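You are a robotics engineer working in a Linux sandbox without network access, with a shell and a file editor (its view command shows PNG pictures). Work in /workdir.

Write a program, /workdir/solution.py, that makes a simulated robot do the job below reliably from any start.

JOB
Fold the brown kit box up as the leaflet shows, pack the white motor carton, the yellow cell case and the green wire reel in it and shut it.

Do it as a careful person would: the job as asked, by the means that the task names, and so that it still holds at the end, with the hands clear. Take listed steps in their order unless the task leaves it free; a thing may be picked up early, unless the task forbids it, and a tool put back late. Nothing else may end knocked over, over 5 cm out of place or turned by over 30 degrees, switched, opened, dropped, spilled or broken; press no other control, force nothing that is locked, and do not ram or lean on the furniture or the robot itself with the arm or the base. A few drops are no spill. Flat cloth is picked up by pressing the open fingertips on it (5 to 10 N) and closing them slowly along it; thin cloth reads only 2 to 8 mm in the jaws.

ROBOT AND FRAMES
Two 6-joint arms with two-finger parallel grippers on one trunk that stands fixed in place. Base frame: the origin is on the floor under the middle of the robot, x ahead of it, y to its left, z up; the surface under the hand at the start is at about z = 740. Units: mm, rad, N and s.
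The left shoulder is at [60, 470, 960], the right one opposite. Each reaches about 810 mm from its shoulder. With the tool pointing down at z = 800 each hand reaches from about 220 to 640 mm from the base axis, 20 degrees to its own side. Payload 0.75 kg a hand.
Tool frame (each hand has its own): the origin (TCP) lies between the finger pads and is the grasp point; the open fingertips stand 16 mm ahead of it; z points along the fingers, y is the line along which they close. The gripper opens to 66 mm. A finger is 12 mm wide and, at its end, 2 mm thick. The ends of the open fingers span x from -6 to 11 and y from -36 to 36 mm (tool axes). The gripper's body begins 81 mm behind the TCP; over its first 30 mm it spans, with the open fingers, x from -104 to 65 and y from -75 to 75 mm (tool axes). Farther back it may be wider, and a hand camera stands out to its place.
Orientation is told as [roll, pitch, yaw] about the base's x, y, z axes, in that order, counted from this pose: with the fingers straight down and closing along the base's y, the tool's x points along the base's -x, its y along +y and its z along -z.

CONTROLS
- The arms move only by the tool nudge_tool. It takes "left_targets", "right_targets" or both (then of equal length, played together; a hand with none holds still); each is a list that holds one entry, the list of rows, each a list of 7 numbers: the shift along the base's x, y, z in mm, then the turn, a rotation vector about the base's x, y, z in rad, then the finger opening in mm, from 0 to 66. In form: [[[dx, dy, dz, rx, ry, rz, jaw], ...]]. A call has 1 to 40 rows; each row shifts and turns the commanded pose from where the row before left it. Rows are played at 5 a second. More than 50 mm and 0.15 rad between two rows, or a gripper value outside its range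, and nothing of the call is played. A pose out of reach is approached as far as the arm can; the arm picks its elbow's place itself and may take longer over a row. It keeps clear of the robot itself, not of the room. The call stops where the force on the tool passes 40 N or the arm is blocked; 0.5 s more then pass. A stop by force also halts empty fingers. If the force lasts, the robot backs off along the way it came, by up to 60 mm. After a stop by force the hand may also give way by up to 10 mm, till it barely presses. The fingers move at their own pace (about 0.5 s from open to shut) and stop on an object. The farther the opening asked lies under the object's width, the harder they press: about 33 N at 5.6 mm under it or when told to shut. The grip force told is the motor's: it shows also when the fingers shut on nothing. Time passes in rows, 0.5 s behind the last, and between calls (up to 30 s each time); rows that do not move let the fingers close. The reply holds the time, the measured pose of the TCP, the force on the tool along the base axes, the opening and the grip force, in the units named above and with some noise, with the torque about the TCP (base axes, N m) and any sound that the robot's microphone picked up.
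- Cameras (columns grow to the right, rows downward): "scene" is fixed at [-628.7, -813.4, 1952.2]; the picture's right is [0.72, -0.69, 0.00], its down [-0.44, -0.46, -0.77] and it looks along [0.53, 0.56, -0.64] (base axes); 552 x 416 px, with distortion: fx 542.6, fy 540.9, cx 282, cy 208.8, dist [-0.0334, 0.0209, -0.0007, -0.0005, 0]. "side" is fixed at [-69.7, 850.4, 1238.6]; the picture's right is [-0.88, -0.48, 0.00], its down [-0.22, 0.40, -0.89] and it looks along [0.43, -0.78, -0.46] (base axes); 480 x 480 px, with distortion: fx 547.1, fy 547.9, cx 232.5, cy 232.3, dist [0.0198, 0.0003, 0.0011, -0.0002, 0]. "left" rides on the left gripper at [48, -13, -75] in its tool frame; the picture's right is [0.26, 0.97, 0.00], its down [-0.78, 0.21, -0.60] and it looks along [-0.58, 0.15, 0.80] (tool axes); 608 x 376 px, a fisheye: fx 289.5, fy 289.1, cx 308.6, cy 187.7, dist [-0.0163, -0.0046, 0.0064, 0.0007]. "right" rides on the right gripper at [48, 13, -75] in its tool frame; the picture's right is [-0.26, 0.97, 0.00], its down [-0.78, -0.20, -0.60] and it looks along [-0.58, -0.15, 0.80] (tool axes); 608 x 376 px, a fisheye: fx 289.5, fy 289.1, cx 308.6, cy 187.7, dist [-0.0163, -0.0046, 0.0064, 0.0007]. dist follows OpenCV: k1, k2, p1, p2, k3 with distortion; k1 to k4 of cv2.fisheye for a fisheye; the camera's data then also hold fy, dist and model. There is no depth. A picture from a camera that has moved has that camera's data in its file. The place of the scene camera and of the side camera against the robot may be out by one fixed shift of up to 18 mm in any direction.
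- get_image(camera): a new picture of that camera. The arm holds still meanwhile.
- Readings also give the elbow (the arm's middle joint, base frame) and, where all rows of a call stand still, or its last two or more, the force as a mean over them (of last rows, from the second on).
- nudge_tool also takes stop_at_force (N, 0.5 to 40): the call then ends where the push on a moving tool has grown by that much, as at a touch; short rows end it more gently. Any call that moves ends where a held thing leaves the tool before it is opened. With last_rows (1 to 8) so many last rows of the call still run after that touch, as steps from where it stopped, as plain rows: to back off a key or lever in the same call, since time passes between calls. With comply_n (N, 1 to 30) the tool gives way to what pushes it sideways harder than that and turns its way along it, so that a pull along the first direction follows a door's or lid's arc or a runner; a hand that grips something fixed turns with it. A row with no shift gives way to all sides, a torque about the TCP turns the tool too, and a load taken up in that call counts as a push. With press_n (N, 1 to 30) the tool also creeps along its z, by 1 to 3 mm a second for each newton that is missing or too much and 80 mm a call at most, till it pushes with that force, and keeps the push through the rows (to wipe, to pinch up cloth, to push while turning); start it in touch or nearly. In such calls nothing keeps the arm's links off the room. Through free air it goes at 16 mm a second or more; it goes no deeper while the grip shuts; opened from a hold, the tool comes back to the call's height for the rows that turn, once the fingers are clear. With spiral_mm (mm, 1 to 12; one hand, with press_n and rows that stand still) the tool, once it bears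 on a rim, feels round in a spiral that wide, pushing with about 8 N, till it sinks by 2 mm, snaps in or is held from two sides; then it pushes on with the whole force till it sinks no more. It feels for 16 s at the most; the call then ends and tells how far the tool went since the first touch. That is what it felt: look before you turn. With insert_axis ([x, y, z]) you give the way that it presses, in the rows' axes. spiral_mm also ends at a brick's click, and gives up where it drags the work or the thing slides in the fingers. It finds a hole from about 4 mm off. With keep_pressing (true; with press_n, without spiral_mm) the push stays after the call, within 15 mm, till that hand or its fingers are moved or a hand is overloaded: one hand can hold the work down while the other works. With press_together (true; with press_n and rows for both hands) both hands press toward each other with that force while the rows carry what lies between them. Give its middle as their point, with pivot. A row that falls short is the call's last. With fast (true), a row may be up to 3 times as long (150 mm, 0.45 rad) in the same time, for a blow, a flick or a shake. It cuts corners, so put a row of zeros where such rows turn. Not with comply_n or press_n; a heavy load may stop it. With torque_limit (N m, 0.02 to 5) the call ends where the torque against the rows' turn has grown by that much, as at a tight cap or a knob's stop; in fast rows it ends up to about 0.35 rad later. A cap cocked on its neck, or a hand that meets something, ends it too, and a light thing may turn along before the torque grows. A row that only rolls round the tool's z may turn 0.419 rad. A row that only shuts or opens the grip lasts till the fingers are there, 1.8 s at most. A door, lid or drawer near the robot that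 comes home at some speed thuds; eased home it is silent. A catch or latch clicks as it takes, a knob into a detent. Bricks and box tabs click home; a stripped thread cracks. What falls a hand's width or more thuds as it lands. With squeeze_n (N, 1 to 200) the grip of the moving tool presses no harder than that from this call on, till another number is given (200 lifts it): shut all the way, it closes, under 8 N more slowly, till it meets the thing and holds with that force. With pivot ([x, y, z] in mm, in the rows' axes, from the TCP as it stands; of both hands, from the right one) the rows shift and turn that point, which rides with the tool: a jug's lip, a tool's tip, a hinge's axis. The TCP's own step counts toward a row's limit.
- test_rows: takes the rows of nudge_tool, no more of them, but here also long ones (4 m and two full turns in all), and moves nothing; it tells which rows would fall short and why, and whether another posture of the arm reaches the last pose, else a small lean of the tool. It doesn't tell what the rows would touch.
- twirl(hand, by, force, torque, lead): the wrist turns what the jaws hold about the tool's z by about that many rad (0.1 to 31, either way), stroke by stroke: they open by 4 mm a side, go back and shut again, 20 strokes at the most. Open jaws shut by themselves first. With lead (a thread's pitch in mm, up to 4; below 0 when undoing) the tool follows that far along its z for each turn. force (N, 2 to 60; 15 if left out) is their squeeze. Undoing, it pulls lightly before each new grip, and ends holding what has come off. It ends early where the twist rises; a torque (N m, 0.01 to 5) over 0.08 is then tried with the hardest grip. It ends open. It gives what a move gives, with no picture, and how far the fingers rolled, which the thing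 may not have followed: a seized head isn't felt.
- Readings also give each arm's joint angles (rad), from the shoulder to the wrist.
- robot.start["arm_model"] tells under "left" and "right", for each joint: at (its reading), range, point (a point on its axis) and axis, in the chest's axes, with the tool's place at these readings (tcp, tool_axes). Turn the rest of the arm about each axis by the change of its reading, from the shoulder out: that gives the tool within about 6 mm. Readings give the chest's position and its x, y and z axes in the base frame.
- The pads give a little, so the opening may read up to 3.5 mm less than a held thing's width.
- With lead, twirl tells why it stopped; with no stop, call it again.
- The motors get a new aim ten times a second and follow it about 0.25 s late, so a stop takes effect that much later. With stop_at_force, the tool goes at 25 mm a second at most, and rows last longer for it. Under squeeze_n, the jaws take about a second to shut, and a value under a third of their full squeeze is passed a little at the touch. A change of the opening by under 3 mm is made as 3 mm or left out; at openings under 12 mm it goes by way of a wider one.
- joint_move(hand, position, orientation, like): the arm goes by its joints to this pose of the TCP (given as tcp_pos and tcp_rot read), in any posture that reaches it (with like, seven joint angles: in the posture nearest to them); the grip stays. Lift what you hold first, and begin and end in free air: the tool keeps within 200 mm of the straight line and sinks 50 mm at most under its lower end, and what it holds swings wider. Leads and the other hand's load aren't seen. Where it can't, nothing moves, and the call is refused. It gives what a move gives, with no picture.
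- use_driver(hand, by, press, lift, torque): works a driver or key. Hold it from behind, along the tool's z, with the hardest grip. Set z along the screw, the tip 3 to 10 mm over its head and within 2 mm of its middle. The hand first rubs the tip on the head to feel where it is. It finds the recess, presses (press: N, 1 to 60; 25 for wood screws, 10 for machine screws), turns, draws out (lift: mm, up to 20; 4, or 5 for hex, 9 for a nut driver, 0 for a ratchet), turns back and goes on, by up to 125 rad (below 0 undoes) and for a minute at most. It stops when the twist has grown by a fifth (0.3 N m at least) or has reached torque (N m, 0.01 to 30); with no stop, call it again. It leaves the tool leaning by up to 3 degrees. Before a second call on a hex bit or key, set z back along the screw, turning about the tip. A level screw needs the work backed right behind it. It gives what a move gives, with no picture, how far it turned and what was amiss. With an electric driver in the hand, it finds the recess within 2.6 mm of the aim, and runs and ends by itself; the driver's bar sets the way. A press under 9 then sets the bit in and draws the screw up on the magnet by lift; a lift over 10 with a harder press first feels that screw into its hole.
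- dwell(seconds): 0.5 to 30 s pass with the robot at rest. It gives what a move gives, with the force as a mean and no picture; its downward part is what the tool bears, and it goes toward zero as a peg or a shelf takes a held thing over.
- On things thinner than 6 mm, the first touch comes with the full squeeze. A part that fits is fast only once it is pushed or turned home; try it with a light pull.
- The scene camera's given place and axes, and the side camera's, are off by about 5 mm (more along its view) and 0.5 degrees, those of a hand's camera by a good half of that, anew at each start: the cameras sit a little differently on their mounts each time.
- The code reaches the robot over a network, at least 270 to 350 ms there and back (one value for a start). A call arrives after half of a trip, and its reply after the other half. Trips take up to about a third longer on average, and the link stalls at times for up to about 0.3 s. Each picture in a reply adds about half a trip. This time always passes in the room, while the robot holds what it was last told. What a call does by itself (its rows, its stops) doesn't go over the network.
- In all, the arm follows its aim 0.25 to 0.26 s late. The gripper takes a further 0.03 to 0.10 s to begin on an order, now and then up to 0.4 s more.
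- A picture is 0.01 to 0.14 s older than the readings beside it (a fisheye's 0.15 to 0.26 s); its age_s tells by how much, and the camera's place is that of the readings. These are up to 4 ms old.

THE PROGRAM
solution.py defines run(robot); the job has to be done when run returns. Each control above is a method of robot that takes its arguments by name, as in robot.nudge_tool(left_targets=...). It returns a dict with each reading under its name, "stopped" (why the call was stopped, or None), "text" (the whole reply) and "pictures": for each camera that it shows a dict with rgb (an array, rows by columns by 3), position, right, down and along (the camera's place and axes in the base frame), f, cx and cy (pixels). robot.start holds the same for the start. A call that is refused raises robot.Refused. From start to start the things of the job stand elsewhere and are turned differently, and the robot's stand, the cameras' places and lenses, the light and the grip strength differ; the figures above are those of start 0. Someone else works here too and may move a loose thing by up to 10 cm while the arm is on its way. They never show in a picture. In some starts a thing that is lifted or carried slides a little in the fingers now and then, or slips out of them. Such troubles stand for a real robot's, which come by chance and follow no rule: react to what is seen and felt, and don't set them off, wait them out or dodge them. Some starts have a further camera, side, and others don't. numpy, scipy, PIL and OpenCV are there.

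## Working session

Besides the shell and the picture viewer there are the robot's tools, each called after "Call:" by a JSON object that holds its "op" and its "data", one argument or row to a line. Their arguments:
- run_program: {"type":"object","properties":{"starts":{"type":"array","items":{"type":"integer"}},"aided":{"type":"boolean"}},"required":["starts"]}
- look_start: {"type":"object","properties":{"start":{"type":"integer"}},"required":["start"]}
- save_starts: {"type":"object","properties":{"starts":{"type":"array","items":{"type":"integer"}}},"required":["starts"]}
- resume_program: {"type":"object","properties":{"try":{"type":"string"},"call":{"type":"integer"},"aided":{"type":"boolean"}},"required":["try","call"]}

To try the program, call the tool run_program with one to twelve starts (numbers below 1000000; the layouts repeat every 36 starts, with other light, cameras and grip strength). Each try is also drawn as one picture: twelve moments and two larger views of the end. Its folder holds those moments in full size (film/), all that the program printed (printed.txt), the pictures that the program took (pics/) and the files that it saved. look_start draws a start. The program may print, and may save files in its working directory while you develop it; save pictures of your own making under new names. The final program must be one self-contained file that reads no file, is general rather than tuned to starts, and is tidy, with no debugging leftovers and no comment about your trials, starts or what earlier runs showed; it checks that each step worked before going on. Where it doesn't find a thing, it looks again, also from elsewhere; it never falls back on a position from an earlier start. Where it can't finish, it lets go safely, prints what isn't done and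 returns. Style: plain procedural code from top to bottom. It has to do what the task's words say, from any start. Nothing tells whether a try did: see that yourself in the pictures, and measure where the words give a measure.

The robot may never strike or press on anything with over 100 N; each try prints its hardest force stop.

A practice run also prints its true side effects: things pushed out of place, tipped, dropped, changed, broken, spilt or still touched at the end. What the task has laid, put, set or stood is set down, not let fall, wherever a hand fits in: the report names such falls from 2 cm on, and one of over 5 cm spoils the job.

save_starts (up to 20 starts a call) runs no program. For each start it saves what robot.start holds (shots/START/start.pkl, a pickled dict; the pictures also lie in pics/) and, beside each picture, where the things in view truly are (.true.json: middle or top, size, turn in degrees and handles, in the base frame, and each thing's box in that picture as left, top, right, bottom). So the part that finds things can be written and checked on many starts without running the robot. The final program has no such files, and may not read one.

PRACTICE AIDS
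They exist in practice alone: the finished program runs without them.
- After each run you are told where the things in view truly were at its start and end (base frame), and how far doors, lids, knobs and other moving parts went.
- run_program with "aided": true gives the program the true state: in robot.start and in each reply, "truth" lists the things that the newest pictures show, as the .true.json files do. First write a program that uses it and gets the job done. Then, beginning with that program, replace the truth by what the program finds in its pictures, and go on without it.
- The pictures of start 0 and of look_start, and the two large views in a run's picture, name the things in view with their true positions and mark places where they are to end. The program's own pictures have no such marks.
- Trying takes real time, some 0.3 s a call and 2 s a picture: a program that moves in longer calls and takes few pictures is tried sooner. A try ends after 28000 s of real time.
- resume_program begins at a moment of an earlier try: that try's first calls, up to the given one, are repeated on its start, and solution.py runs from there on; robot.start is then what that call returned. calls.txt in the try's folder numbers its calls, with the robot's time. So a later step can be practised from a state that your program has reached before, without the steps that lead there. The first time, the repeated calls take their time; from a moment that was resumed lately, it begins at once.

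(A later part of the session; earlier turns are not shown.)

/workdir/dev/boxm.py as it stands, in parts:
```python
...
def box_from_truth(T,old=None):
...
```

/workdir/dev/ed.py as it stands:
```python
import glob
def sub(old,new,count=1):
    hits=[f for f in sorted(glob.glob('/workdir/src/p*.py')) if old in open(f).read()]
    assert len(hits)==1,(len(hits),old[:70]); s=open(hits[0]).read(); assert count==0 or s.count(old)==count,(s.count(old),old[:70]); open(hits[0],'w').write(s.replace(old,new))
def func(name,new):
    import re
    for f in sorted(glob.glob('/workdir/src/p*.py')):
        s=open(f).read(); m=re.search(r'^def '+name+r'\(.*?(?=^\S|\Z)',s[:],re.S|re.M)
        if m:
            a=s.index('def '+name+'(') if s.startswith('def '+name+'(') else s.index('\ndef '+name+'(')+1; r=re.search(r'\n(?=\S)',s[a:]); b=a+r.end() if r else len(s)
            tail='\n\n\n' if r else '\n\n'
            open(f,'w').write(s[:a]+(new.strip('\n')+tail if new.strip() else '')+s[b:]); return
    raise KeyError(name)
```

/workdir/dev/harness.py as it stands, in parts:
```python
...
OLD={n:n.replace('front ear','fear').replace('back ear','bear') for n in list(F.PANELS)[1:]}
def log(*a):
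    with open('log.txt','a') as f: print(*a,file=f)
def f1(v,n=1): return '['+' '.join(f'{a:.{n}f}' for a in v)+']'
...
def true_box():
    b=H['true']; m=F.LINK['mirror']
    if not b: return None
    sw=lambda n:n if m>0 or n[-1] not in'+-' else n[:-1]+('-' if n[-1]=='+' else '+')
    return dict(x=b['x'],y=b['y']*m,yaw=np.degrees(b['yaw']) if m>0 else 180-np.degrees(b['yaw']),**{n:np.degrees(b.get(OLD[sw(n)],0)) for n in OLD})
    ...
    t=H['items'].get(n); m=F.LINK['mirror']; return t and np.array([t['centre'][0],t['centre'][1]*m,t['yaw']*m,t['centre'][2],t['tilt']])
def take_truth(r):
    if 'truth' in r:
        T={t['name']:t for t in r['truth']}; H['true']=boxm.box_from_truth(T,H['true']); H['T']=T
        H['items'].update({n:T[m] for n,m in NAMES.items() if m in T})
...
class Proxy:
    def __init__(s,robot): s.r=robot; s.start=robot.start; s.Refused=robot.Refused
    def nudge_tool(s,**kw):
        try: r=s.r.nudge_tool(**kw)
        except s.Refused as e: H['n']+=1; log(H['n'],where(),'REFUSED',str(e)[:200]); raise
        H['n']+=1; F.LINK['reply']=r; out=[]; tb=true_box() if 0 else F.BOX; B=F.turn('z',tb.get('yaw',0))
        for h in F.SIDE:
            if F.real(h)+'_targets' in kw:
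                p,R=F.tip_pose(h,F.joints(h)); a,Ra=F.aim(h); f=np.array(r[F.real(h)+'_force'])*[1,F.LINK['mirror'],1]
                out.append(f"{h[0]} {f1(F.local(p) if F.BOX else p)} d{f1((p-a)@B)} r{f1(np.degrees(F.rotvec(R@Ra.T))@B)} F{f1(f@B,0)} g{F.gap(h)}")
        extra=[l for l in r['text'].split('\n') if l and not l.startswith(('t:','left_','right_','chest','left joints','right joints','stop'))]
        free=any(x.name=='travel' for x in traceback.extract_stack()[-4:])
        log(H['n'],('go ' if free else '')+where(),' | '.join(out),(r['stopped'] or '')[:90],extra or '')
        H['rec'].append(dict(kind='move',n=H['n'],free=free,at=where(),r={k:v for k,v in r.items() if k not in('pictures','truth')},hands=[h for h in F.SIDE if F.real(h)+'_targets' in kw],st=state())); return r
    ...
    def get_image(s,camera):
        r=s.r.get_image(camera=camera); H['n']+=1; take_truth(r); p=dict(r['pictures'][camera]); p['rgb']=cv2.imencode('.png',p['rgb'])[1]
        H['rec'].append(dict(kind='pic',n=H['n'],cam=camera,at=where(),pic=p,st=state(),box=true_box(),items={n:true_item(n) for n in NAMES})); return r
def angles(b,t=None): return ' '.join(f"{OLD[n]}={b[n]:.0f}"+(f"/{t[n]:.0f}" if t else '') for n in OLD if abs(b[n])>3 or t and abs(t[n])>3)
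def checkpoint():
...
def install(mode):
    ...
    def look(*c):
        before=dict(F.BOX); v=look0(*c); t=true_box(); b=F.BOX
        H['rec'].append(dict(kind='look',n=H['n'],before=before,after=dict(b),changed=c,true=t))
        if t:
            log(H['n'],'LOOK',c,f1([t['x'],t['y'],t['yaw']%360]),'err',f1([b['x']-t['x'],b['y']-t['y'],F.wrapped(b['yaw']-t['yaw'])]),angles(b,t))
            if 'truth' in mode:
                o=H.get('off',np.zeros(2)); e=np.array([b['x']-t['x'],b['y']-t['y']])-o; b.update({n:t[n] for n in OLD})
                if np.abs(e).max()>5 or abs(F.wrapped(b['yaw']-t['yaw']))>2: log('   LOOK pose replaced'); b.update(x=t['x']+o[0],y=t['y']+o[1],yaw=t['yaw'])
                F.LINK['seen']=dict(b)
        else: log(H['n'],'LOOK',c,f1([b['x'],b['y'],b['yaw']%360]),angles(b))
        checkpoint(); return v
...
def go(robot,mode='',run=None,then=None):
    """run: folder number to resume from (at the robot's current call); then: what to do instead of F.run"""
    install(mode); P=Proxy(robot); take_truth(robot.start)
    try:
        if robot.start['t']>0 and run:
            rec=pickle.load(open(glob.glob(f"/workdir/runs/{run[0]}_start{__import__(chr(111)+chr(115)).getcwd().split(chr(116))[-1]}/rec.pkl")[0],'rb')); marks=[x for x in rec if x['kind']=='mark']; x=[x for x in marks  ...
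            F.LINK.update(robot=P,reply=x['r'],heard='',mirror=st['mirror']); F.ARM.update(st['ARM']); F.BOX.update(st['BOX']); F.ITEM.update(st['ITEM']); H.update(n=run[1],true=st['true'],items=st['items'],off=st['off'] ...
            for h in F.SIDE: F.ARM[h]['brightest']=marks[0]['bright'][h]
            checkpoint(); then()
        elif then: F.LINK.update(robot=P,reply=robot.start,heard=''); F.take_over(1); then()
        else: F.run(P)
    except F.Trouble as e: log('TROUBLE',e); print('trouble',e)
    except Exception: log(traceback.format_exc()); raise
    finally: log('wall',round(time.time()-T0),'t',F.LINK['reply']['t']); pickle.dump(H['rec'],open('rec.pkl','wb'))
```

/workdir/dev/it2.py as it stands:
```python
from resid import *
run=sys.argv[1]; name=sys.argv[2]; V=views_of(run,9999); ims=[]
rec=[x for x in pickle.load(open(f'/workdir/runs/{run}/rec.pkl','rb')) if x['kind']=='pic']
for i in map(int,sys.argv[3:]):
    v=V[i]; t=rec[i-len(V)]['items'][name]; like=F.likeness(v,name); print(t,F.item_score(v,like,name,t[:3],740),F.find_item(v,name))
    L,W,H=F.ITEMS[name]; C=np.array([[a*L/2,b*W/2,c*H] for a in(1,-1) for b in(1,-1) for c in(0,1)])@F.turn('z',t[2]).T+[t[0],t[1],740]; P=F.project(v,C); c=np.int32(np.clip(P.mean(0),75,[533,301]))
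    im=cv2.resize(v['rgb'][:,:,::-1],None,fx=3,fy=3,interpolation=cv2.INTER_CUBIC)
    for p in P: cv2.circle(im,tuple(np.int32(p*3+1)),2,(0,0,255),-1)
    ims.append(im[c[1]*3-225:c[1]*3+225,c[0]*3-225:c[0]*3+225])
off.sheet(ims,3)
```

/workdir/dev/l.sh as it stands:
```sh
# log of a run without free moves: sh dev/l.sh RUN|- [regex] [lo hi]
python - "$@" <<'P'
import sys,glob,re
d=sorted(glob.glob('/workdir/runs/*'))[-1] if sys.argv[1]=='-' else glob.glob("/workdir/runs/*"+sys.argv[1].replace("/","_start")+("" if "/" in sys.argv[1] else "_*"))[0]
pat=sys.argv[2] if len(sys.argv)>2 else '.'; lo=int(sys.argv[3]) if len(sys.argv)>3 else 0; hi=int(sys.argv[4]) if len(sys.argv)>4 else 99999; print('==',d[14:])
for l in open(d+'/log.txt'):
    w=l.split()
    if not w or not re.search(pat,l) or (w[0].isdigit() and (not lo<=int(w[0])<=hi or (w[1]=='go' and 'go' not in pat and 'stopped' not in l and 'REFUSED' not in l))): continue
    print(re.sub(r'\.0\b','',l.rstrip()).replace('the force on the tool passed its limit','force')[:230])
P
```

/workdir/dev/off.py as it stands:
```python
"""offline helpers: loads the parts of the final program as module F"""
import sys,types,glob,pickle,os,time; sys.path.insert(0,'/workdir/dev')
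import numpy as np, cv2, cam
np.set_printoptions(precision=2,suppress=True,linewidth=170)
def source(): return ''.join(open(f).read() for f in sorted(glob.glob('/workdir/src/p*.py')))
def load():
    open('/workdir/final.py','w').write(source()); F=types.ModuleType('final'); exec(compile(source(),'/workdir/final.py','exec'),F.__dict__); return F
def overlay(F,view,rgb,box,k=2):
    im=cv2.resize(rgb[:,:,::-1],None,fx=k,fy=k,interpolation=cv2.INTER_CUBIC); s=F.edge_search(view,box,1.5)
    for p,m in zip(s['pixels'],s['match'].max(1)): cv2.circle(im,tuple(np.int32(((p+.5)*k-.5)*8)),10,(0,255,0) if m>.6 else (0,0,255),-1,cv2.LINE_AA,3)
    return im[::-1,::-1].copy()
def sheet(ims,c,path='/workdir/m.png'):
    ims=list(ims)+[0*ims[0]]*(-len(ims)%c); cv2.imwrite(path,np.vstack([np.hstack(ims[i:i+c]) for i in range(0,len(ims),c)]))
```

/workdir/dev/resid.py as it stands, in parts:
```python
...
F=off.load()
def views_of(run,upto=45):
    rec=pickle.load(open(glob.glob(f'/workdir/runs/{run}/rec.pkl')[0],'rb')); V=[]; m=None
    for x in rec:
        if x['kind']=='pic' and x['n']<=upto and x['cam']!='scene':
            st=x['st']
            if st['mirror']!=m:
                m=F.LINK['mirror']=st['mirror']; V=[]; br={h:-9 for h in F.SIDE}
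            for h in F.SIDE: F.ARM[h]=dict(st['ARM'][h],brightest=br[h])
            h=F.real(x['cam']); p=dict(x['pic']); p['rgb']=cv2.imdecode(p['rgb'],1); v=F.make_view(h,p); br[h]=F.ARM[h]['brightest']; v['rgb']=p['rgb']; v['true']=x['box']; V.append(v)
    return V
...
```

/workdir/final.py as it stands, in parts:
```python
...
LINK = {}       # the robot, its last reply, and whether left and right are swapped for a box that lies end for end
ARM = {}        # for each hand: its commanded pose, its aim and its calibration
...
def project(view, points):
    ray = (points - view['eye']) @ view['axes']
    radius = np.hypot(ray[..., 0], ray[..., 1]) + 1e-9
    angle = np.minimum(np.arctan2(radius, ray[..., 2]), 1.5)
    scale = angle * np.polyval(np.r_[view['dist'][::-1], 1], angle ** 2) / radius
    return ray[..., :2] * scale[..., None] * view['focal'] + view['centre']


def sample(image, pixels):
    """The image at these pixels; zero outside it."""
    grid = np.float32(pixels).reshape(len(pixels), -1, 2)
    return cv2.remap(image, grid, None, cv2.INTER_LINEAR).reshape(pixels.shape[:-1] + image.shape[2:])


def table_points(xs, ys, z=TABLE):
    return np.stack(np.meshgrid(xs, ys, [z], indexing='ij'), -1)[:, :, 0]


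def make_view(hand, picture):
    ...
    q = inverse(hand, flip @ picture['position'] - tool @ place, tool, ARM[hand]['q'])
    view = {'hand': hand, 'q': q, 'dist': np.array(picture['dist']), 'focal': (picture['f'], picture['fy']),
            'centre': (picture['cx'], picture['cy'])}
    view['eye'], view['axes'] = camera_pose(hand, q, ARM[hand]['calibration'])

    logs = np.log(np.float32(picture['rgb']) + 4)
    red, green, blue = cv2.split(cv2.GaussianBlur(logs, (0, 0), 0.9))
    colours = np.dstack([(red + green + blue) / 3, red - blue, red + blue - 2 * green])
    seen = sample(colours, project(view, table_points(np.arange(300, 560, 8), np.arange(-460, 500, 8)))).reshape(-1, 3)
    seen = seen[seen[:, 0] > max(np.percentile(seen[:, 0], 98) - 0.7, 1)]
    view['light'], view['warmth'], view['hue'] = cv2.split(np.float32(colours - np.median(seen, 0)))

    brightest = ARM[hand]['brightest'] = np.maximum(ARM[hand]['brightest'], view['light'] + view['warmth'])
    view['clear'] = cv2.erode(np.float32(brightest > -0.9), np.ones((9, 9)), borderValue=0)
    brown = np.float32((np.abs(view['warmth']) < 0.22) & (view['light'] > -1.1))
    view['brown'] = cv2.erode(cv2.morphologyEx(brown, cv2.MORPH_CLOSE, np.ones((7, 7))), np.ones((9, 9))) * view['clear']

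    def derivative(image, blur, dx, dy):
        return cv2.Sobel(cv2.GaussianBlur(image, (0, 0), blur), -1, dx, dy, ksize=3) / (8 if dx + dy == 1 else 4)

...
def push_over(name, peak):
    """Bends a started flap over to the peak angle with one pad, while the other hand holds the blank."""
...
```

```bash
cd /workdir/dev; cat > e.py <<'E'
from ed import *
sub("""    seen = sample(colours, project(view, table_points(np.arange(300, 560, 8), np.arange(-460, 500, 8)))).reshape(-1, 3)
    seen = seen[seen[:, 0] > max(np.percentile(seen[:, 0], 98) - 0.7, 1)]
    view['light'], view['warmth'], view['hue'] = cv2.split(np.float32(colours - np.median(seen, 0)))
""","""    if 'table' not in ARM[hand]:
        seen = sample(colours, project(view, table_points(np.arange(300, 560, 8), np.arange(-460, 500, 8))))
        ARM[hand]['table'] = np.median(seen[seen[..., 0] > np.percentile(seen[..., 0], 98) - 0.7], 0)
    view['light'], view['warmth'], view['hue'] = cv2.split(np.float32(colours - ARM[hand]['table']))
""")
s=open('resid.py').read()
s=s.replace("br={h:-9 for h in F.SIDE}","br={h:-9 for h in F.SIDE}; tb={}").replace("brightest=br[h])","brightest=br[h],**tb.get(h,{}))").replace("br[h]=F.ARM[h]['brightest'];","br[h]=F.ARM[h]['brightest']; tb[h]={'table':F.ARM[h]['table']}; v['n']=x['n']; v['items']=x['items'];")
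open('resid.py','w').write(s)
E
python e.py; python it2.py 059_start8 'cell case' 24 26 28; cd ..; sh dev/l.sh 59/14 '.' 80 171; grep -n "def push_flap" -A32 dev/prim.py
```

```text
[ 561. -455.  -21.  751.    0.] 1.7379262469055377 (array([ 562.86, -454.1 ,  159.  ]), np.float64(1.9475909117200358))
[ 561. -455.  -21.  751.    0.] 1.616625158317536 (array([ 562.98, -452.81,  159.  ]), np.float64(1.9585385856616608))
[ 561. -455.  -21.  751.    0.] 1.3579408894156129 (array([ 563.02, -453.08,  160.  ]), np.float64(1.4990248703625286))
== 059_start14
    left [3.6 -0.6 0.2 2.8 36.3 -35.9] [1.5 1.5 2.5] [1.2 -1 -6.4]
    right [5.2 -0.5 3.9 -15.5 33.6 73.4] [3.6 -1.4 -1] [2.3 -4.2 0.9]
    left [3.5 -0.7 0.4 2.9 36.2 -36] [1.5 1.5 2.5] [1.2 -0.9 -6.4]
    right [5.4 -0.4 3.8 -15.5 33.6 73.7] [3.6 -1.4 -1] [2.3 -4.2 0.9]
80 LOOK () [397.8 -17.9 173.4] err [-9.1 -2.2 -0.2]
83 drag_blank:803 l [3.8 -40.4 0.7] d[3.8 -5.4 -2.3] r[-0.8 -0.6 -0.1] F[12 -13 18] g0 | r [0.8 210.1 2.2] d[0.8 0.1 -0.8] r[0.1 -0.1 0.1] F[-2 1 15] g0
84 drag_blank:811 l [0.1 -37.5 69.3] d[0.1 -2.5 -0.7] r[-0.2 -0.5 -0.3] F[1 -1 -4] g0 | r [-2.4 208.9 73.6] d[-2.4 -1.1 3.6] r[-0.4 0.5 -0.4] F[-2 -1 -5] g0
87 LOOK () [422.3 76.4 177.7] err [-8.2 -2.5 -0.2]
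89 prise_up:845 l [111 -57.8 1.2] d[8.2 -2.8 -0.6] r[-1.3 -1.4 -0.6] F[13 -12 14] g60.8
90 prise_up:848 l [106.7 -56.2 4.5] d[3.8 -1.2 -0.7] r[-0.7 -0.4 0.3] F[11 -11 22] g54.3
91 prise_up:851 l [99.5 -56.1 9.8] d[-4 -1.1 -3.9] r[-0.1 0.6 -0.3] F[2 -3 12] g38.8
92 let_go:1233 l [103.1 -52 84.2] d[-0.4 3 0.5] r[0.4 0 -0.1] F[1 -1 -4] g50.5
95 LOOK ('side+',) [422.3 75.3 178] err [-8.2 -2.7 -0.3]
98 drag_blank:803 l [2.4 -38.2 1.6] d[2.4 -3.2 -1.4] r[-0.4 -0.2 0] F[8 -8 16] g0 | r [0.8 210.6 1.8] d[0.8 0.6 -1.2] r[0.1 0.2 0.4] F[7 6 13] g0
99 drag_blank:811 l [-1.4 -33.6 71.3] d[-1.4 1.4 1.3] r[-0 -0.1 0.3] F[0 -2 -4] g0 | r [-2.1 207.5 72.5] d[-2.1 -2.5 2.5] r[-0.3 0.4 -0] F[1 1 -5] g0
102 LOOK () [421.3 87 179.4] err [-8.9 -2.9 -0.3]
104 prise_up:845 l [111.4 -57.5 1.4] d[8.6 -2.5 -0.1] r[-1.2 -1.4 -0.8] F[17 -13 21] g61.9
105 prise_up:848 l [106.3 -55.5 3.8] d[3.4 -0.5 -1.2] r[-0.5 -0.5 0.1] F[10 -8 21] g52.4
106 prise_up:851 l [99.1 -55.4 10.1] d[-4.2 -0.4 -3.1] r[0.1 0.5 -0.4] F[1 -2 15] g38.8
107 let_go:1233 l [101.1 -54.4 83.4] d[-2.2 0.6 0.2] r[0.4 0.1 -0.1] F[1 0 -5] g50.9
110 LOOK ('side+',) [423.7 85.8 179.4] err [-8 -2.9 -0.2] side+=9/5
112 prise_up:845 l [109.5 -55.8 1.5] d[6.6 -0.8 -0.7] r[-0.5 -0.8 -0.6] F[13 -9 13] g60.8
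113 prise_up:848 l [106.5 -55.5 4.8] d[3.6 -0.5 -0.8] r[-0.5 -0.2 -0.6] F[10 -6 19] g54.3
114 prise_up:851 l [104.2 -54.6 13.1] d[1 0.4 -0.9] r[-0.1 0.3 -0.8] F[8 -4 19] g51.3
115 prise_up:858 l [107.4 -57 1.1] d[0.4 -2 -1] r[-0.6 -0 0.1] F[1 -0 22] g64.2
116 prise_up:862 l [104.3 -57.5 1.2] d[-2.8 -2.5 -0.9] r[-0.4 0.4 -0.3] F[-3 -1 19] g54
117 prise_up:864 l [96.9 -55.8 19.7] d[1.6 -0.8 -3.4] r[-0.3 0.8 -1.3] F[11 -6 18] g44.5
118 prise_up:867 l [103.8 -54.9 73.1] d[-1.3 0.1 1.6] r[0 0.5 -0.3] F[1 -0 -5] g58.1
121 LOOK ('side+',) [432.8 83.1 178.8] err [-8.4 -2.9 -0.3] side+=100/27
124 drag_blank:803 l [4.3 -40.7 1.4] d[4.3 -5.7 -1.6] r[-0.6 -0.4 0.1] F[9 -10 19] g0 | r [4.1 214.3 1.7] d[4.1 4.3 -1.3] r[0.8 -0.7 0.1] F[6 9 25] g0
125 drag_blank:811 l [-1.5 -37.4 68.2] d[-1.5 -2.4 -1.8] r[0 -0 0.3] F[2 -1 -6] g0 | r [2 215.1 63.6] d[2 5.1 -6.4] r[0.4 -0.5 0] F[1 1 -5] g0
128 LOOK () [425.6 89.5 179.8] err [-8.3 -2.9 -0.1] side+=27/27
130 prise_up:845 l [-106 -56.8 3.2] d[-3.2 -1.8 1.5] r[-0 0.6 -0.3] F[-13 8 -2] g60
131 prise_up:848 l [-107.9 -58 5.3] d[-5 -3 0.1] r[-0.4 0.7 -0.1] F[-13 8 11] g51.7
132 prise_up:851 l [-106.2 -58.8 12.9] d[-1.3 -3.8 -0.3] r[-0.2 -0.3 0.4] F[-10 7 11] g48.6
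133 prise_up:858 l [-110.1 -58.7 1.3] d[-3 -3.7 -0.5] r[-0.2 0.4 0.2] F[0 2 19] g64.2
134 prise_up:862 l [-106.4 -57.4 0.7] d[0.7 -2.4 -1.1] r[-0.5 -0.2 -0.1] F[3 1 24] g51.3
135 prise_up:864 l [-96.3 -60 19.2] d[1.8 -5 -2.7] r[0.4 -1.6 1.5] F[-0 1 19] g44.8
136 prise_up:867 l [-104.8 -59 67.4] d[-0.6 -4 -3.8] r[-0.5 -0.1 -0] F[1 -1 -5] g59.3
139 LOOK ('side-',) [420 90.5 182.4] err [-8.8 -3 -0.3] side+=29/27 side-=22/22
141 pin:818 l [-53.4 -20.8 4.8] d[-1.4 -0.8 1.8] r[-0.4 0.4 0] F[1 -4 28] g0
143 push_over:907 r [43.8 19 23.8] d[4.4 -1 4.3] r[0.4 -0.2 0.7] F[-0 -1 3] g33.1 stopped in row 33 (right hand): force at 40 N (the readin
144 let_go:1233 l [-53.9 -21.7 70] d[1.3 0.7 -5.8] r[-0 -0.2 -0.1] F[2 -0 -5] g12.2
145 let_go:1233 r [47.3 18.8 88.4] d[3.5 -0.3 -5.4] r[0.3 -0.3 0.4] F[2 1 -5] g35.3
148 LOOK ('side+',) [448.5 91.2 181.4] err [-8.5 -2.9 -0.1] side+=99/78 fear+=0/-10 bear+=0/-10 side-=24/22
150 pin:818 l [-53.3 -19.2 5.1] d[-1.3 0.8 2.1] r[-0.1 0.7 -0.1] F[6 -4 24] g0
152 push_over:907 r [36 22.8 20.8] d[-2.2 2.8 4.7] r[0.5 0.2 0.1] F[-0 0 4] g23.2 stopped in row 33 (right hand): force at 40 N (the readin
153 let_go:1233 l [-53.8 -17.6 72.8] d[0.5 2.1 -2.8] r[-0.2 -0.4 -0.1] F[1 -0 -4] g12.2
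154 let_go:1233 r [40.1 21.5 88.7] d[4.1 -1.3 -2.1] r[0.3 -0.1 0.4] F[1 0 -4] g33.4
157 LOOK ('side+',) [470.9 91.4 180] err [-8.5 -2.6 -0.2] side+=89/89 fear+=-5/-33 bear+=-9/-34 side-=24/22
160 drag_blank:803 l [2.2 -38.7 1.6] d[2.2 -3.7 -1.4] r[0.3 0.2 -0.1] F[2 -3 19] g0 | r [5.1 214.1 1.5] d[5.1 4.1 -1.5] r[0.1 -0.3 -0.2] F[10 9 20] g0
161 drag_blank:811 l [2 -38 67.2] d[2 -3 -2.8] r[0.3 0.3 0.2] F[2 -0 -5] g0 | r [0.7 213.3 67.1] d[0.7 3.3 -2.9] r[0.1 0 -0.8] F[1 1 -5] g0
164 LOOK () [426.3 89.2 180.2] err [-8.1 -2.9 -0.3] side+=89/88 fear+=-34/-33 bear+=-33/-34 side-=25/22
166 pin:818 r [54.3 16.7 5.7] d[2.3 -3.3 2.7] r[-0.4 0.3 0.6] F[2 -0 21] g0
168 push_over:907 l [-45.4 -23.6 23] d[-6 -3.6 3.5] r[-0.3 0.9 -0] F[-10 -0 19] g19.8
170 push_over:912 l [-88.7 -21.9 98.6] d[-2.2 -1.9 -1.7] r[-0.3 -0.6 0.2] F[1 0 -4] g17.9
171 push_over:914 r [54.1 18.7 72.2] d[2.1 -1.3 -0.8] r[0.2 -0.3 -0.4] F[1 1 -4] g0
wall 342 t 647.9
```

```bash
cd /workdir; sed -n 39,100p dev/prim.py; grep -l "side+" runs/0[2-5]*/log.txt | tr '\n' ' '
```

```text
def start_flap(name,bias=0,peek=False):
    h,hinge,out,L,az=FLAPS[name]; B=Rz(D(out)); H=np.array([*hinge,1.5]); base=lean(D(az),D(8 if name=='side-' else 5)); d={'inner':3,'top':6}.get(name,8)
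    def row(x,z,g,phi,jaw,push=0):
        """inner fingertip at x,z; fingers g apart"""
        T=B@Ry(-D(phi+bias)); R=T@base
        return (W(H+B@[x,0,z]+T@[g/2,0,0]),WR(R),jaw,(0,0,-push),TIP-R.T@T@[g/2,0,0])
    def inner():
        p=B.T@(inbox(tip(h)[0])-H); c=B.T@WR(np.eye(3)).T@tip(h)[1][:,1]; return (p-np.sign(c[0])*c*gap(h)/2)[[0,2]]
    def slipped():
        follow({h:[(aim(h)[0]+[0,0,z],aim(h)[1],G[h]['jaw']) for z in(6,20,45)]},'slip'); look(name+' slipped'); return False
    g=L+d+2; x0=-d-5; travel(h,*row(x0+6,14,g,-5,min(66,g+6))[:3]); fake(g-2)
    follow({h:[row(x0+6,z,g,-5,min(66,g+6)) for z in(9,6,4)]+[row(x0+x,3.2,g,-5,j,2) for x,j in((6,g+6),(4,g+3),(2,g),(0,g),(0,g))]},'butt',squeeze_n=200)
    t=-np.degrees(3/g)-.3
    follow({h:[row(x0,1.5,g,t,j,p) for j,p in((g,5),(g,10),(g,14),(L-8,14),(L-8,14))]+[row(x0,1.5,g,p,L-8,14) for p in(-2,-.5,2,5)]},'pinch',squeeze_n=7)
    g=gap(h); x=inner()[0]-1
    if g<L-5: return slipped()
    follow({h:[row(x,1.5,g,p,L-10,14) for p in(8,12,16,20,24)]},'lift',squeeze_n=11)
    if peek: snap('scene',f'{name} lifted')
    g=gap(h); x,z=inner()
    if g<L-7: return slipped()
    root=x+max(g+1.5-L,0)/cs(24)[0]; w=L*cs(10)[0]; g0=min(66,w+d+8); x1=root+w+6-g0; fake(w+2)
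    v=[row(x,1.5,g,p,g+3,10) for p in(18,13,9)]+[row(x,3,g,9,g+3)]+[row(x-(g0-g)/2,5,g0,9,g0)]*2
    v+=[row(x1,z,g0,-1.5,g0) for z in(6,5,3)]+[row(x1,1.5,g0,-1.5,g0,p) for p in(5,10,14)]
    follow({h:v},'regrip',squeeze_n=200)
    follow({h:[row(x1,1.5,g0,-1.5,w-12,14)]*3},'squeeze',squeeze_n=12); g=gap(h); x=inner()[0]
    follow({h:[row(x,1.5,g,p,w-12,14) for p in np.linspace(-1.5,48,11)[1:]]},'lever')
    if peek: snap('scene',f'{name} levered')
    g=gap(h); x,z=inner()
    if g<w-9: return slipped()
    follow({h:[row(x,1.5,g,p,g+3,10) for p in(42,36,30,24)]+[row(x,3,g,20,g+8)]+[row(x-4,z,g+10,p,min(66,g+14)) for z,p in((6,16),(6,12),(20,6),(45,0),(70,0))]},'off',squeeze_n=200)
    aside(h); look(name+' rest',**{name:30}); return True
def pusher(name,R,at):
    """rows for the outer pad as it folds a flap over its crease: angle of the flap, clearance outward, share of the force"""
    _,hinge,out,L,_=FLAPS[name]; B=Rz(D(out)); H=np.array([*hinge,1.5]); H[int(name!='flap')]=at; corner=5*np.hypot(*R[:2,2])
    def row(a,clear=0,share=1,rise=0,depth=8.):
        c,s=cs(a); r=L-depth; g=np.interp(a,[40,95],[64,18])
        x,z=(L*c+1.5*s,L*s-1.5*c-depth+corner) if a<90 else (r*c+1.5*s,r*s-1.5*c+corner)
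        f=share*((1.25*a+22)/(L if a<90 else r)+(L>45)*np.interp(a,[125,145],[0,8])); fx,fz=(-f*s,f*c) if a>90 else (-max(f,2.5*share),0)
        return (W(H+B@[x+clear-g/2,0,z+rise]),WR(R),g,WR(B)@[fx,0,fz],TIP+R.T@B@[g/2,0,0])
    return row
def push_over(name,top=160,hold=2,peek=False):
    if name=='flap':
        h,o='right','left'; pin(o,(0,150),lean(D(90),D(38)),14); f=pusher('flap',lean(D(180),D(3)),0)
    else:
        at=0 if name[0]=='s' else 238; sx=1 if name[-1]=='+' else -1; far=W([sx,at,0])[0]>W([0,at,0])[0]
        h,o=('left','right') if far==(W([0,at,0])[1]>0) else ('right','left')
        pin(o,(-sx*52,at+20*SGN[o]),lean(D(-90*SGN[o]),D(38)),14); f=pusher(name,lean(D(-90*SGN[h]),D(34)),at+20*SGN[h])
    fake(0); each=lambda keys,tag:follow({h:[f(*k) for k in keys]},tag,squeeze_n=200)
    travel(h,*f(26,10,0,25)[:3])
    each([(26,c,s,z,10) for c,s,z in((10,0,12),(10,0,3),(9,0,0),(5,0,0),(2,.3,0),(0,.7,0))]+[(a,0,1,0,np.interp(a,[26,90],[10,8])) for a in np.linspace(26,100,15)[1:]],'raise')
    if peek: snap('scene','raised')
    each([(a,) for a in np.r_[np.linspace(100,top,11)[1:],top]],'over')
    if peek: snap('scene','over')
    wait(hold); each([(a,0,(a-95)/65) for a in np.linspace(top,95,9)[1:]]+[(95,c,0,z) for c,z in((6,0),(10,2),(11,12),(11,30),(11,55))],'release')
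    lift(o,70); aside(h,o); look(name+' pushed',**{name:89})
def pin(h,at,R,force=10):
    fake(0); travel(h,W([*at,25]),WR(R),0); follow({h:[(W([*at,z]),WR(R),0,(0,0,-f)) for z,f in((14,0),(7,0),(3,0),(3,4),(3,8),(3,force),(3,force))]},'pin',squeeze_n=200)
def lift(h,dz=60,jaw=None):
    p,R=aim(h); follow({h:[(p+[0,0,z],R,G[h]['jaw'] if jaw is None else jaw) for z in(0,6,dz/3+4,dz*2/3+2,dz)]},'up')
def aside(*hands):
    follow({h:line(aim(h),(aim(h)[0]+[0,-SGN[h]*80,25],aim(h)[1]),G[h]['jaw'],n=3) for h in hands},'up')
def fold_ear(name,top=155,hold=2,r=42,z=30):
runs/020_start14/log.txt runs/021_start14/log.txt runs/022_start14/log.txt runs/023_start14/log.txt runs/024_start14/log.txt runs/025_start14/log.txt runs/026_start14/log.txt runs/027_start14/log.txt runs/028_start14/log.txt runs/029_start14/log.txt runs/030_start14/log.txt runs/031_start14/log.txt runs/032_start14/log.txt runs/033_start14/log.txt runs/034_start14/log.txt runs/035_start14/log.txt runs/036_start14/log.txt runs/037_start14/log.txt runs/038_start14/log.txt runs/039_start14/log.txt runs/040_start14/log.txt runs/041_start14/log.txt runs/042_start14/log.txt runs/043_start14/log.txt runs/044_start14/log.txt runs/045_start14/log.txt runs/046_start14/log.txt runs/048_start14/log.txt runs/049_start14/log.txt runs/050_start14/log.txt runs/051_start14/log.txt runs/053_start14/log.txt runs/054_start14/log.txt runs/055_start14/log.txt runs/059_start14/log.txt 
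```

```bash
cd /workdir; for r in 045 046 048; do echo == $r; grep -E "^[0-9]+ (butt|pinch|lift|regrip|squeeze|lever|pin|raise|over|release|press|PIC)" runs/${r}_start14/log.txt | head -34 | sed -E 's/\.0\b//g' | cut -c1-150; done | head -90
```

```text
== 045
280 PIC scene tilted [414, 81, 776] 180 21 side+=91.1 side-=90.7 bear+=87 bear-=88.4 wing+=51.9 wing-=47.9 front=89.5 top=90.4 inner=90.2 lid=-1.1 fla
281 raise r [-12.9 30.2 197.3] d[-2.9 -1.4 3.7] r[-0.4 0.5 -0.6] F[8 11 -2] g0 | l [51.8 -87.9 20.1] d[1.8 0.1 -1.9] r[-0.6 -0.5 0.5] F[6 -7 2] g8.7  
282 PIC scene up [414, 75, 742] 180 1 side+=91.1 side-=90.7 bear+=90.1 bear-=90.1 wing+=52.2 wing-=48.3 front=90 top=90.4 inner=90.2 back=90.5 lid=23.
286 PIC scene raised [414, 73, 742] 180 0 side+=91.1 side-=90.7 bear+=87.7 bear-=89.2 wing+=52.2 front=89.5 top=90.3 inner=90.3 back=36 lid=7 flap=98.
290 PIC scene turned [434, 7, 741] 108 0 side+=91.1 side-=90.7 bear+=87.7 bear-=89.1 wing+=52.2 wing-=48.4 top=87.1 inner=92.1 back=34.3 lid=6.3 flap=
297 PIC scene reel [434, 7, 741] 108 0 side+=91.1 side-=90.7 bear+=87.6 bear-=89.1 wing+=52.2 wing-=48.4 top=87.1 inner=92.1 back=34.3 lid=6.3 flap=98
304 PIC scene carton [434, 7, 741] 108 0 side+=91.1 side-=90.7 bear+=87.6 bear-=89.1 wing+=52.2 wing-=48.4 top=87.1 inner=92.1 back=34.3 lid=6.3 flap=
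311 PIC scene case [434, 7, 741] 108 0 side+=91.1 side-=90.7 bear+=87.6 bear-=89.1 wing+=52.2 wing-=48.4 top=87.1 inner=92.1 back=34.3 lid=6.3 flap=98
314 squeeze l [78.6 160.8 165.3] d[-2.4 -2.4 0.1] r[0.2 -0.4 0.2] F[7 2 0] g0 | r [-75.8 162.3 165.6] d[5.2 -1 0.5] r[0 -0.7 -0.4] F[-3 6 1] g0  
315 PIC scene squeezed [434, 7, 741] 108 0 side+=91.1 side-=90.7 bear+=87.6 bear-=89.1 wing+=52.2 wing-=48.4 top=87.1 inner=92.1 back=34.3 lid=6.3 fla
317 PIC scene 33 [434, 7, 741] 108 0 side+=91.1 side-=90.7 bear+=87.6 bear-=89.1 wing+=52.2 wing-=48.4 front=89.4 top=87.1 inner=92.1 back=34.3 lid=6.
319 PIC scene 66 [434, 7, 741] 108 0 side+=91.1 side-=90.7 bear+=87.6 bear-=89.1 wing+=52.2 wing-=48.4 front=89.4 top=87.1 inner=92.1 back=34.3
320 release l [121.4 -51.8 77] d[-0.6 -1.8 2.7] r[-0.3 0.4 -0.4] F[-6 -5 -4] g0 | r [-124 -51.8 75.2] d[-2 -1.8 0.9] r[-0.3 -0.1 -0.4] F[3 -15 -4] g0 
321 PIC scene tucked [434, 7, 741] 108 0 side+=91.1 side-=90.7 bear+=87.6 bear-=89.1 wing+=52.2 wing-=48.4 front=89.4 top=87.1 inner=92.1 back=34.3
325 PIC scene tucked [434, 7, 741] 108 0 side+=91.1 side-=90.7 bear+=87.6 bear-=89.1 wing+=52.2 wing-=48.4 front=89.4 top=87.1 inner=92.1 back=34.3 li
328 PIC scene shut [434, 7, 741] 108 0 side+=91.1 side-=90.7 bear+=87.6 bear-=89.1 wing+=52.2 wing-=48.4 front=89.4 top=87.1 inner=92.1 back=34.3 lid=
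330 PIC scene free [434, 7, 741] 108 0 side+=91.1 side-=90.7 bear+=87.6 bear-=89.1 wing+=52.2 wing-=48.4 front=89.4 top=87.1 inner=92.1 back=34.3 lid=
332 PIC scene 5s [434, 7, 741] 108 0 side+=91.1 side-=90.7 bear+=87.6 bear-=89.1 wing+=52.2 wing-=48.4 front=89.4 top=87.1 inner=92.1 back=34.3 lid=6.
335 PIC scene 25s [434, 7, 741] 108 0 side+=91.1 side-=90.7 bear+=87.6 bear-=89.1 wing+=52.2 wing-=48.4 top=87.1 inner=92.1 back=34.3 lid=6.3 flap=98.
== 046
314 squeeze l [79.2 197.8 126.4] d[-1.8 -1.4 -1.2] r[-0 -0.6 -0.4] F[9 1 1] g0 | r [-79 197.6 126.6] d[2 -1.6 -0.9] r[0.4 -0.3 -0.8] F[-5 4 2] g0  
315 PIC scene squeezed [433, 8, 741] 108 0 side+=91.1 side-=90.7 bear+=87.6 bear-=89.1 wing+=96.7 wing-=96.4 top=87.1 inner=92.1 back=34.1 lid=6.3 fla
317 PIC scene 33 [433, 8, 741] 107 0 side+=91.1 side-=90.7 bear+=87.7 bear-=89.1 wing+=71.4 wing-=67.7 front=89.4 top=87 inner=92.1 back=32.8 lid=6.3
319 PIC scene 66 [433, 8, 741] 107 0 side+=91.1 side-=90.7 bear+=87.7 bear-=89.1 wing+=71.4 wing-=67.7 front=89.4 top=87 inner=92.1 back=32.8
320 release l [119.9 -39.4 71.6] d[-2.1 -1.2 2.5] r[-0.2 0.3 -0.8] F[-6 -5 -5] g0 | r [-124.1 -40.1 69.4] d[-2.1 -1.9 0.3] r[-0.1 -0 -0.4] F[3 -14 -3]
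321 PIC scene tucked [433, 8, 741] 107 0 side+=91.1 side-=90.7 bear+=87.7 bear-=89.1 wing+=71.4 wing-=67.7 front=89.4 top=87 inner=92.1 back=32.8
325 PIC scene tucked [433, 8, 741] 107 0 side+=91.1 side-=90.7 bear+=87.7 bear-=89.1 wing+=71.4 wing-=67.7 front=89.4 top=87 inner=92.1 back=32.8 lid=
328 PIC scene shut [433, 8, 741] 107 0 side+=91.1 side-=90.7 bear+=87.7 bear-=89.1 wing+=71.4 wing-=67.7 front=89.4 top=87 inner=92.1 back=32.8 lid=6.
330 PIC scene free [433, 8, 741] 107 0 side+=91.1 side-=90.7 bear+=87.7 bear-=89.1 wing+=71.4 wing-=67.7 front=89.4 top=87 inner=92.1 back=32.8 lid=6.
332 PIC scene 5s [433, 8, 741] 107 0 side+=91.1 side-=90.7 bear+=87.7 bear-=89.1 wing+=71.4 wing-=67.7 front=89.4 top=87 inner=92.1 back=32.8 lid=6.3
335 PIC scene 25s [433, 8, 741] 107 0 side+=91.1 side-=90.7 bear+=87.7 bear-=89.1 wing+=71.4 wing-=67.7 top=87 inner=92.1 back=32.8 lid=6.3 flap=98.9
== 048
316 PIC scene turned [451, 12, 741] 91 0 side+=91 side-=90.7 bear+=87.5 bear-=89 wing+=52.2 front=89.4 top=85 inner=94.1 back=32 lid=5.8
320 squeeze l [69.3 149.9 94.4] d[-8.6 1.8 7.4] r[0.5 2.2 -0.9] F[3 2 -6] g31.2 | r [-76.3 148.3 88.5] d[1.6 0.1 1.4] r[0.2 0.1 -0.5] F[-1 1 -6] g31.5
321 PIC scene squeezed [452, 9, 742] 92 0 side+=91 side-=90.7 bear+=88.5 bear-=89 wing+=55.2 wing-=49.3 top=85 inner=94.1 back=64 lid=8 flap=98.9
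323 PIC scene 27 [519, 10, 744] 92 2 side+=91 side-=90.7 bear+=88.7 bear-=89 wing+=55.5 wing-=52.7 top=85 inner=94.1 back=68.1 lid=3.9 flap=98.9
325 PIC scene 36 [544, 8, 742] 92 0 side+=91 side-=90.7 bear+=88.8 bear-=89 wing+=55.8 wing-=52.7 top=85 inner=94.1 back=70.2 lid=3.4 flap=98.9
327 PIC scene 48 [551, 10, 741] 90 0 side+=91 side-=90.7 bear+=88.7 bear-=88.9 wing+=55.9 wing-=53.8 top=85 inner=94.1 back=69 lid=9.8 flap=98.9
329 PIC scene 63 [552, 11, 741] 90 0 side+=91 side-=90.7 bear+=89 bear-=88.9 wing+=55.9 wing-=53.8 top=85 inner=94.1 back=75.8 lid=10.5 flap=98.9
330 release r [-123.4 36.1 93.4] d[-0.5 -0.6 -0.3] r[-0.1 0.3 -0.4] F[5 -6 -5] g31.5  
331 PIC scene one [552, 11, 741] 90 0 side+=91 side-=90.7 bear+=89 bear-=88.9 wing+=55.9 wing-=53.8 top=85 inner=94.1 back=75.4 lid=10.4 flap=98.9
334 PIC scene held [565, 44, 741] 80 0 side+=91 side-=90.7 bear+=90 bear-=90 wing+=55.9 wing-=61.6 top=85 inner=94.2 back=90.5 lid=20.9 flap=98.8
335 release l [143.7 47.1 116.6] d[-4.2 1.4 5.1] r[0.2 1.3 -0.8] F[-4 -6 -5] g30.8  
337 PIC scene shut [575, 56, 741] 81 0 side-=90.7 bear+=87.9 bear-=89.2 wing+=55.9 wing-=67.7 front=89.4 top=85 inner=94.2 back=50.7 lid=10.6 flap=98.
339 PIC scene free [575, 56, 741] 81 0 side+=91 side-=90.7 bear+=87.9 bear-=89.2 wing+=55.9 wing-=67.7 top=85 inner=94.2 back=50.7 lid=10.7 flap=98.8
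341 PIC scene 5s [575, 56, 741] 81 0 side+=91 side-=90.7 bear+=87.9 bear-=89.2 wing+=55.9 wing-=67.7 top=84.9 inner=94.2 back=50.7 lid=10.7 flap=98.8
344 PIC scene 30s [575, 56, 741] 82 0 side-=90.7 bear+=87.8 bear-=89.1 wing+=55.9 wing-=67.6 front=89.4 top=84.9 inner=94.2 back=38.5 lid=9.5 flap=98.
```

```bash
cd /workdir; for r in $(grep -l "side+ pushed" runs/0[2-5]*/log.txt | tail -3); do echo == $r; grep -E "^[0-9]+ (butt|pinch|lift|regrip|squeeze|lever|pin|raise|over|release|press|PIC)" $r | head -30 | sed -E 's/\.0\b//g' | cut -c1-150; done | tail -62
```

```text
== runs/036_start14/log.txt
59 pin l [-55 -22.1 4.8] d[-3 -2.1 1.8] r[-0.2 0.5 0.1] F[2 -2 24] g0  
61 raise r [62 22.1 47.4] d[-9.9 2.1 2.5] r[-0.3 0.7 -1.1] F[11 6 3] g19  
62 PIC scene raised [401, 83, 741] -179 0 side+=109.9 side-=26.1
63 over r [34.9 21.8 24.3] d[-4.6 1.8 4.5] r[0.2 0.3 0.1] F[12 13 20] g19.8  
64 PIC scene over [401, 83, 741] -179 0 side+=160.1 side-=26.1 fear+=-73.5 bear+=-73.5
66 release r [86.4 18.6 102.3] d[0 -1.4 2] r[-0.4 0.1 -0.1] F[1 0 -5] g17.9  
69 PIC scene side+ pushed [401, 82, 741] -179 0 side+=91.2 side-=26.1 fear+=-41.4 bear+=-41.4
71 pin r [52.1 17.9 5.7] d[0.1 -2.1 2.7] r[-0.2 0.4 0.1] F[-1 -3 19] g0  
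73 raise l [-67.1 -16.7 47.7] d[4.8 3.3 2.8] r[-0.1 -0 -1] F[-12 5 -3] g19.4  
74 PIC scene raised [401, 82, 741] -179 0 side+=91.1 side-=104.3 fear+=-41.4 bear+=-41.4
75 over l [-40.4 -16.4 28.5] d[-0.9 3.6 8.7] r[0.4 1 -0.8] F[-5 0 18] g19  
76 PIC scene over [401, 81, 741] -179 0 side+=91.1 side-=148.1 fear+=-41.4 fear-=-31 bear+=-41.4 bear-=-30.9
78 release l [-88.1 -19.7 105.4] d[-1.7 0.3 5.1] r[0.2 0.6 0.1] F[2 -0 -4] g18.6  
81 PIC scene side- pushed [401, 81, 741] -179 0 side+=91.1 side-=89.1 fear-=-36.8 bear+=-41.4 bear-=-36.8
84 butt r [94.9 256.1 1.9] d[1.5 1.1 -0.3] r[0.2 -0.5 0.1] F[5 5 3] g49.4  
85 pinch r [96.7 256.8 3.9] d[3.2 1.8 -1] r[0.5 -0.9 -0.1] F[8 6 18] g43.7  
86 lift r [92.5 258.2 7.9] d[-1.5 3.2 -3.7] r[0.1 0.1 0.4] F[2 3 8] g28.9  
88 PIC scene wing+ slipped [400, 81, 742] -178 0 side+=91.1 fear+=-41.3 bear+=-41.4 bear-=-36.8 wing+=6.5
90 butt r [102.9 257.8 1.6] d[9.6 2.8 -0.5] r[1.2 -1.2 0.2] F[20 15 22] g52.4  
91 pinch r [96.6 256.4 3.6] d[3.2 1.4 -1] r[0.6 -0.6 0.2] F[12 9 21] g43.3  
92 lift r [94.5 257.6 10.2] d[0.5 2.6 -1.2] r[0.7 -0.3 0.6] F[10 8 18] g42.2  
93 regrip r [98.3 255.7 0.7] d[0.9 0.7 -1] r[0.2 -0.4 -0.7] F[1 3 28] g54  
94 squeeze r [95.8 255.7 0.8] d[-1.6 0.7 -0.9] r[0.2 0 -0.1] F[-1 5 24] g42.6  
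95 lever r [90.5 258.6 15.2] d[1.4 3.6 -3.4] r[0.4 0.1 1.3] F[11 9 18] g37.6  
98 PIC scene wing+ rest [407, 87, 742] -178 0 fear+=-41.3 fear-=-36.7 bear+=-41.3 wing+=26.9
100 butt r [-95 257 1.8] d[-1.7 2 -0.5] r[0.3 -0.1 -0.3] F[-14 -7 -4] g49  
101 pinch r [-96.5 257.5 3.1] d[-3 2.5 -1.8] r[0.5 0.2 -0.1] F[-13 -5 11] g41  
102 lift r [-95.3 256.6 10.3] d[-1.5 1.6 -0.8] r[0.2 -0.1 -0.5] F[-11 -5 10] g39.1  
103 regrip r [-97.8 255.4 0.1] d[-1.5 0.4 -1.9] r[0.2 0.3 0.1] F[7 3 17] g54.3  
104 squeeze r [-94.9 254.5 -0.3] d[1.4 -0.5 -2.2] r[0.4 -0.4 0.3] F[11 4 21] g42.9  
```

View /workdir/runs/059_start14/film.png

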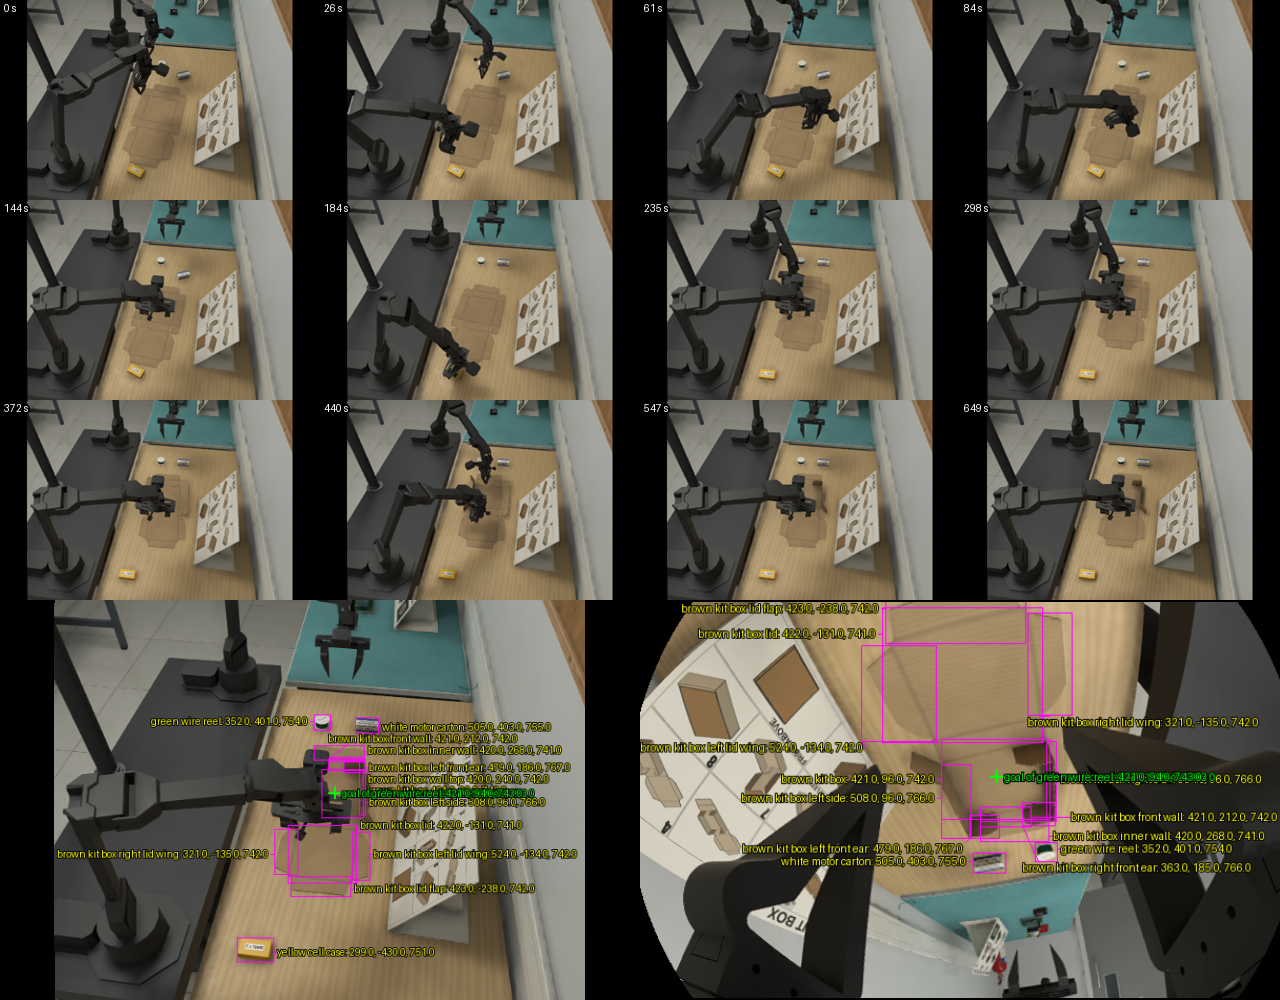

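```bash
cd /workdir/dev; cat > e.py <<'E'
s=open('harness.py').read()
s=s.replace("""    def nudge_tool(s,**kw):
        try: r=s.r.nudge_tool(**kw)
""","""    def nudge_tool(s,**kw):
        k=H.get('split'); keys=[a for a in kw if a.endswith('_targets')]; n=len(kw[keys[0]][0])
        if not k or any(x.name in('travel','pin','lift') for x in traceback.extract_stack()[-4:]): return s.one(**kw)
        text=''
        for i in range(0,n,k):
            r=s.one(**{**kw,**{a:[kw[a][0][i:i+k]] for a in keys}}); text+=r['text']; s.get_image(H.get('cam','scene')); t=true_box(); log('      row',min(i+k,n),f1([t['x'],t['y'],t['yaw']%360]),angles(t))
            if r['stopped']: break
        return {**r,'text':text}
    def one(s,**kw):
        try: r=s.r.nudge_tool(**kw)
""").replace("traceback.extract_stack()[-4:])\n        log(H['n'],('go","traceback.extract_stack()[-5:])\n        log(H['n'],('go")
s=s.replace("""T={t['name']:t for t in r['truth']}; H['true']=boxm.box_from_truth(T,H['true']); H['T']=T""","""T={t['name']:t for t in r['truth']}; H['true']=boxm.box_from_truth(T,H['true']); H['T']=T; H.setdefault('fresh',set()).update(k for k,v in boxm.TN.items() if 'brown kit box '+v in T)""")
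s=s.replace("before=dict(F.BOX); v=look0(*c)","before=dict(F.BOX); H['fresh']=set(); v=look0(*c)")
s=s.replace("b.update({n:t[n] for n in OLD})","b.update({n:t[n] for n in OLD if fresh(n)})")
s=s.replace("""(f"/{t[n]:.0f}" if t else '')""","""(f"/{t[n]:.0f}"+'?'*(not fresh(n)) if t else '')""")
s=s.replace("def take_truth(r):","def fresh(n): return OLD[n if F.LINK['mirror']>0 or n[-1] not in'+-' else n[:-1]+('-' if n[-1]=='+' else '+')] in H['fresh']\ndef take_truth(r):")
s=s.replace("after=dict(b),changed=c,true=t)","after=dict(b),changed=c,true=t,fresh=[n for n in OLD if fresh(n)],seen=seen)").replace("before=dict(F.BOX); H['fresh']","before=dict(F.BOX); seen=dict(F.LINK['seen']); H['fresh']")
s=s.replace("""F.ARM[h]['brightest']=marks[0]['bright'][h]""","""F.ARM[h]['brightest']=marks[0]['bright'][h]""")
open('harness.py','w').write(s)
E
python e.py; cat > /workdir/solution.py <<'E'
import sys; sys.path.insert(0,'/workdir/dev')
import harness; from harness import F,H,log
def run(robot):
    def then():
        H['split']=3; F.push_over('side+',160)
    harness.go(robot,'truth',run=('059',139),then=then)
E
```

```text
(no output)
```

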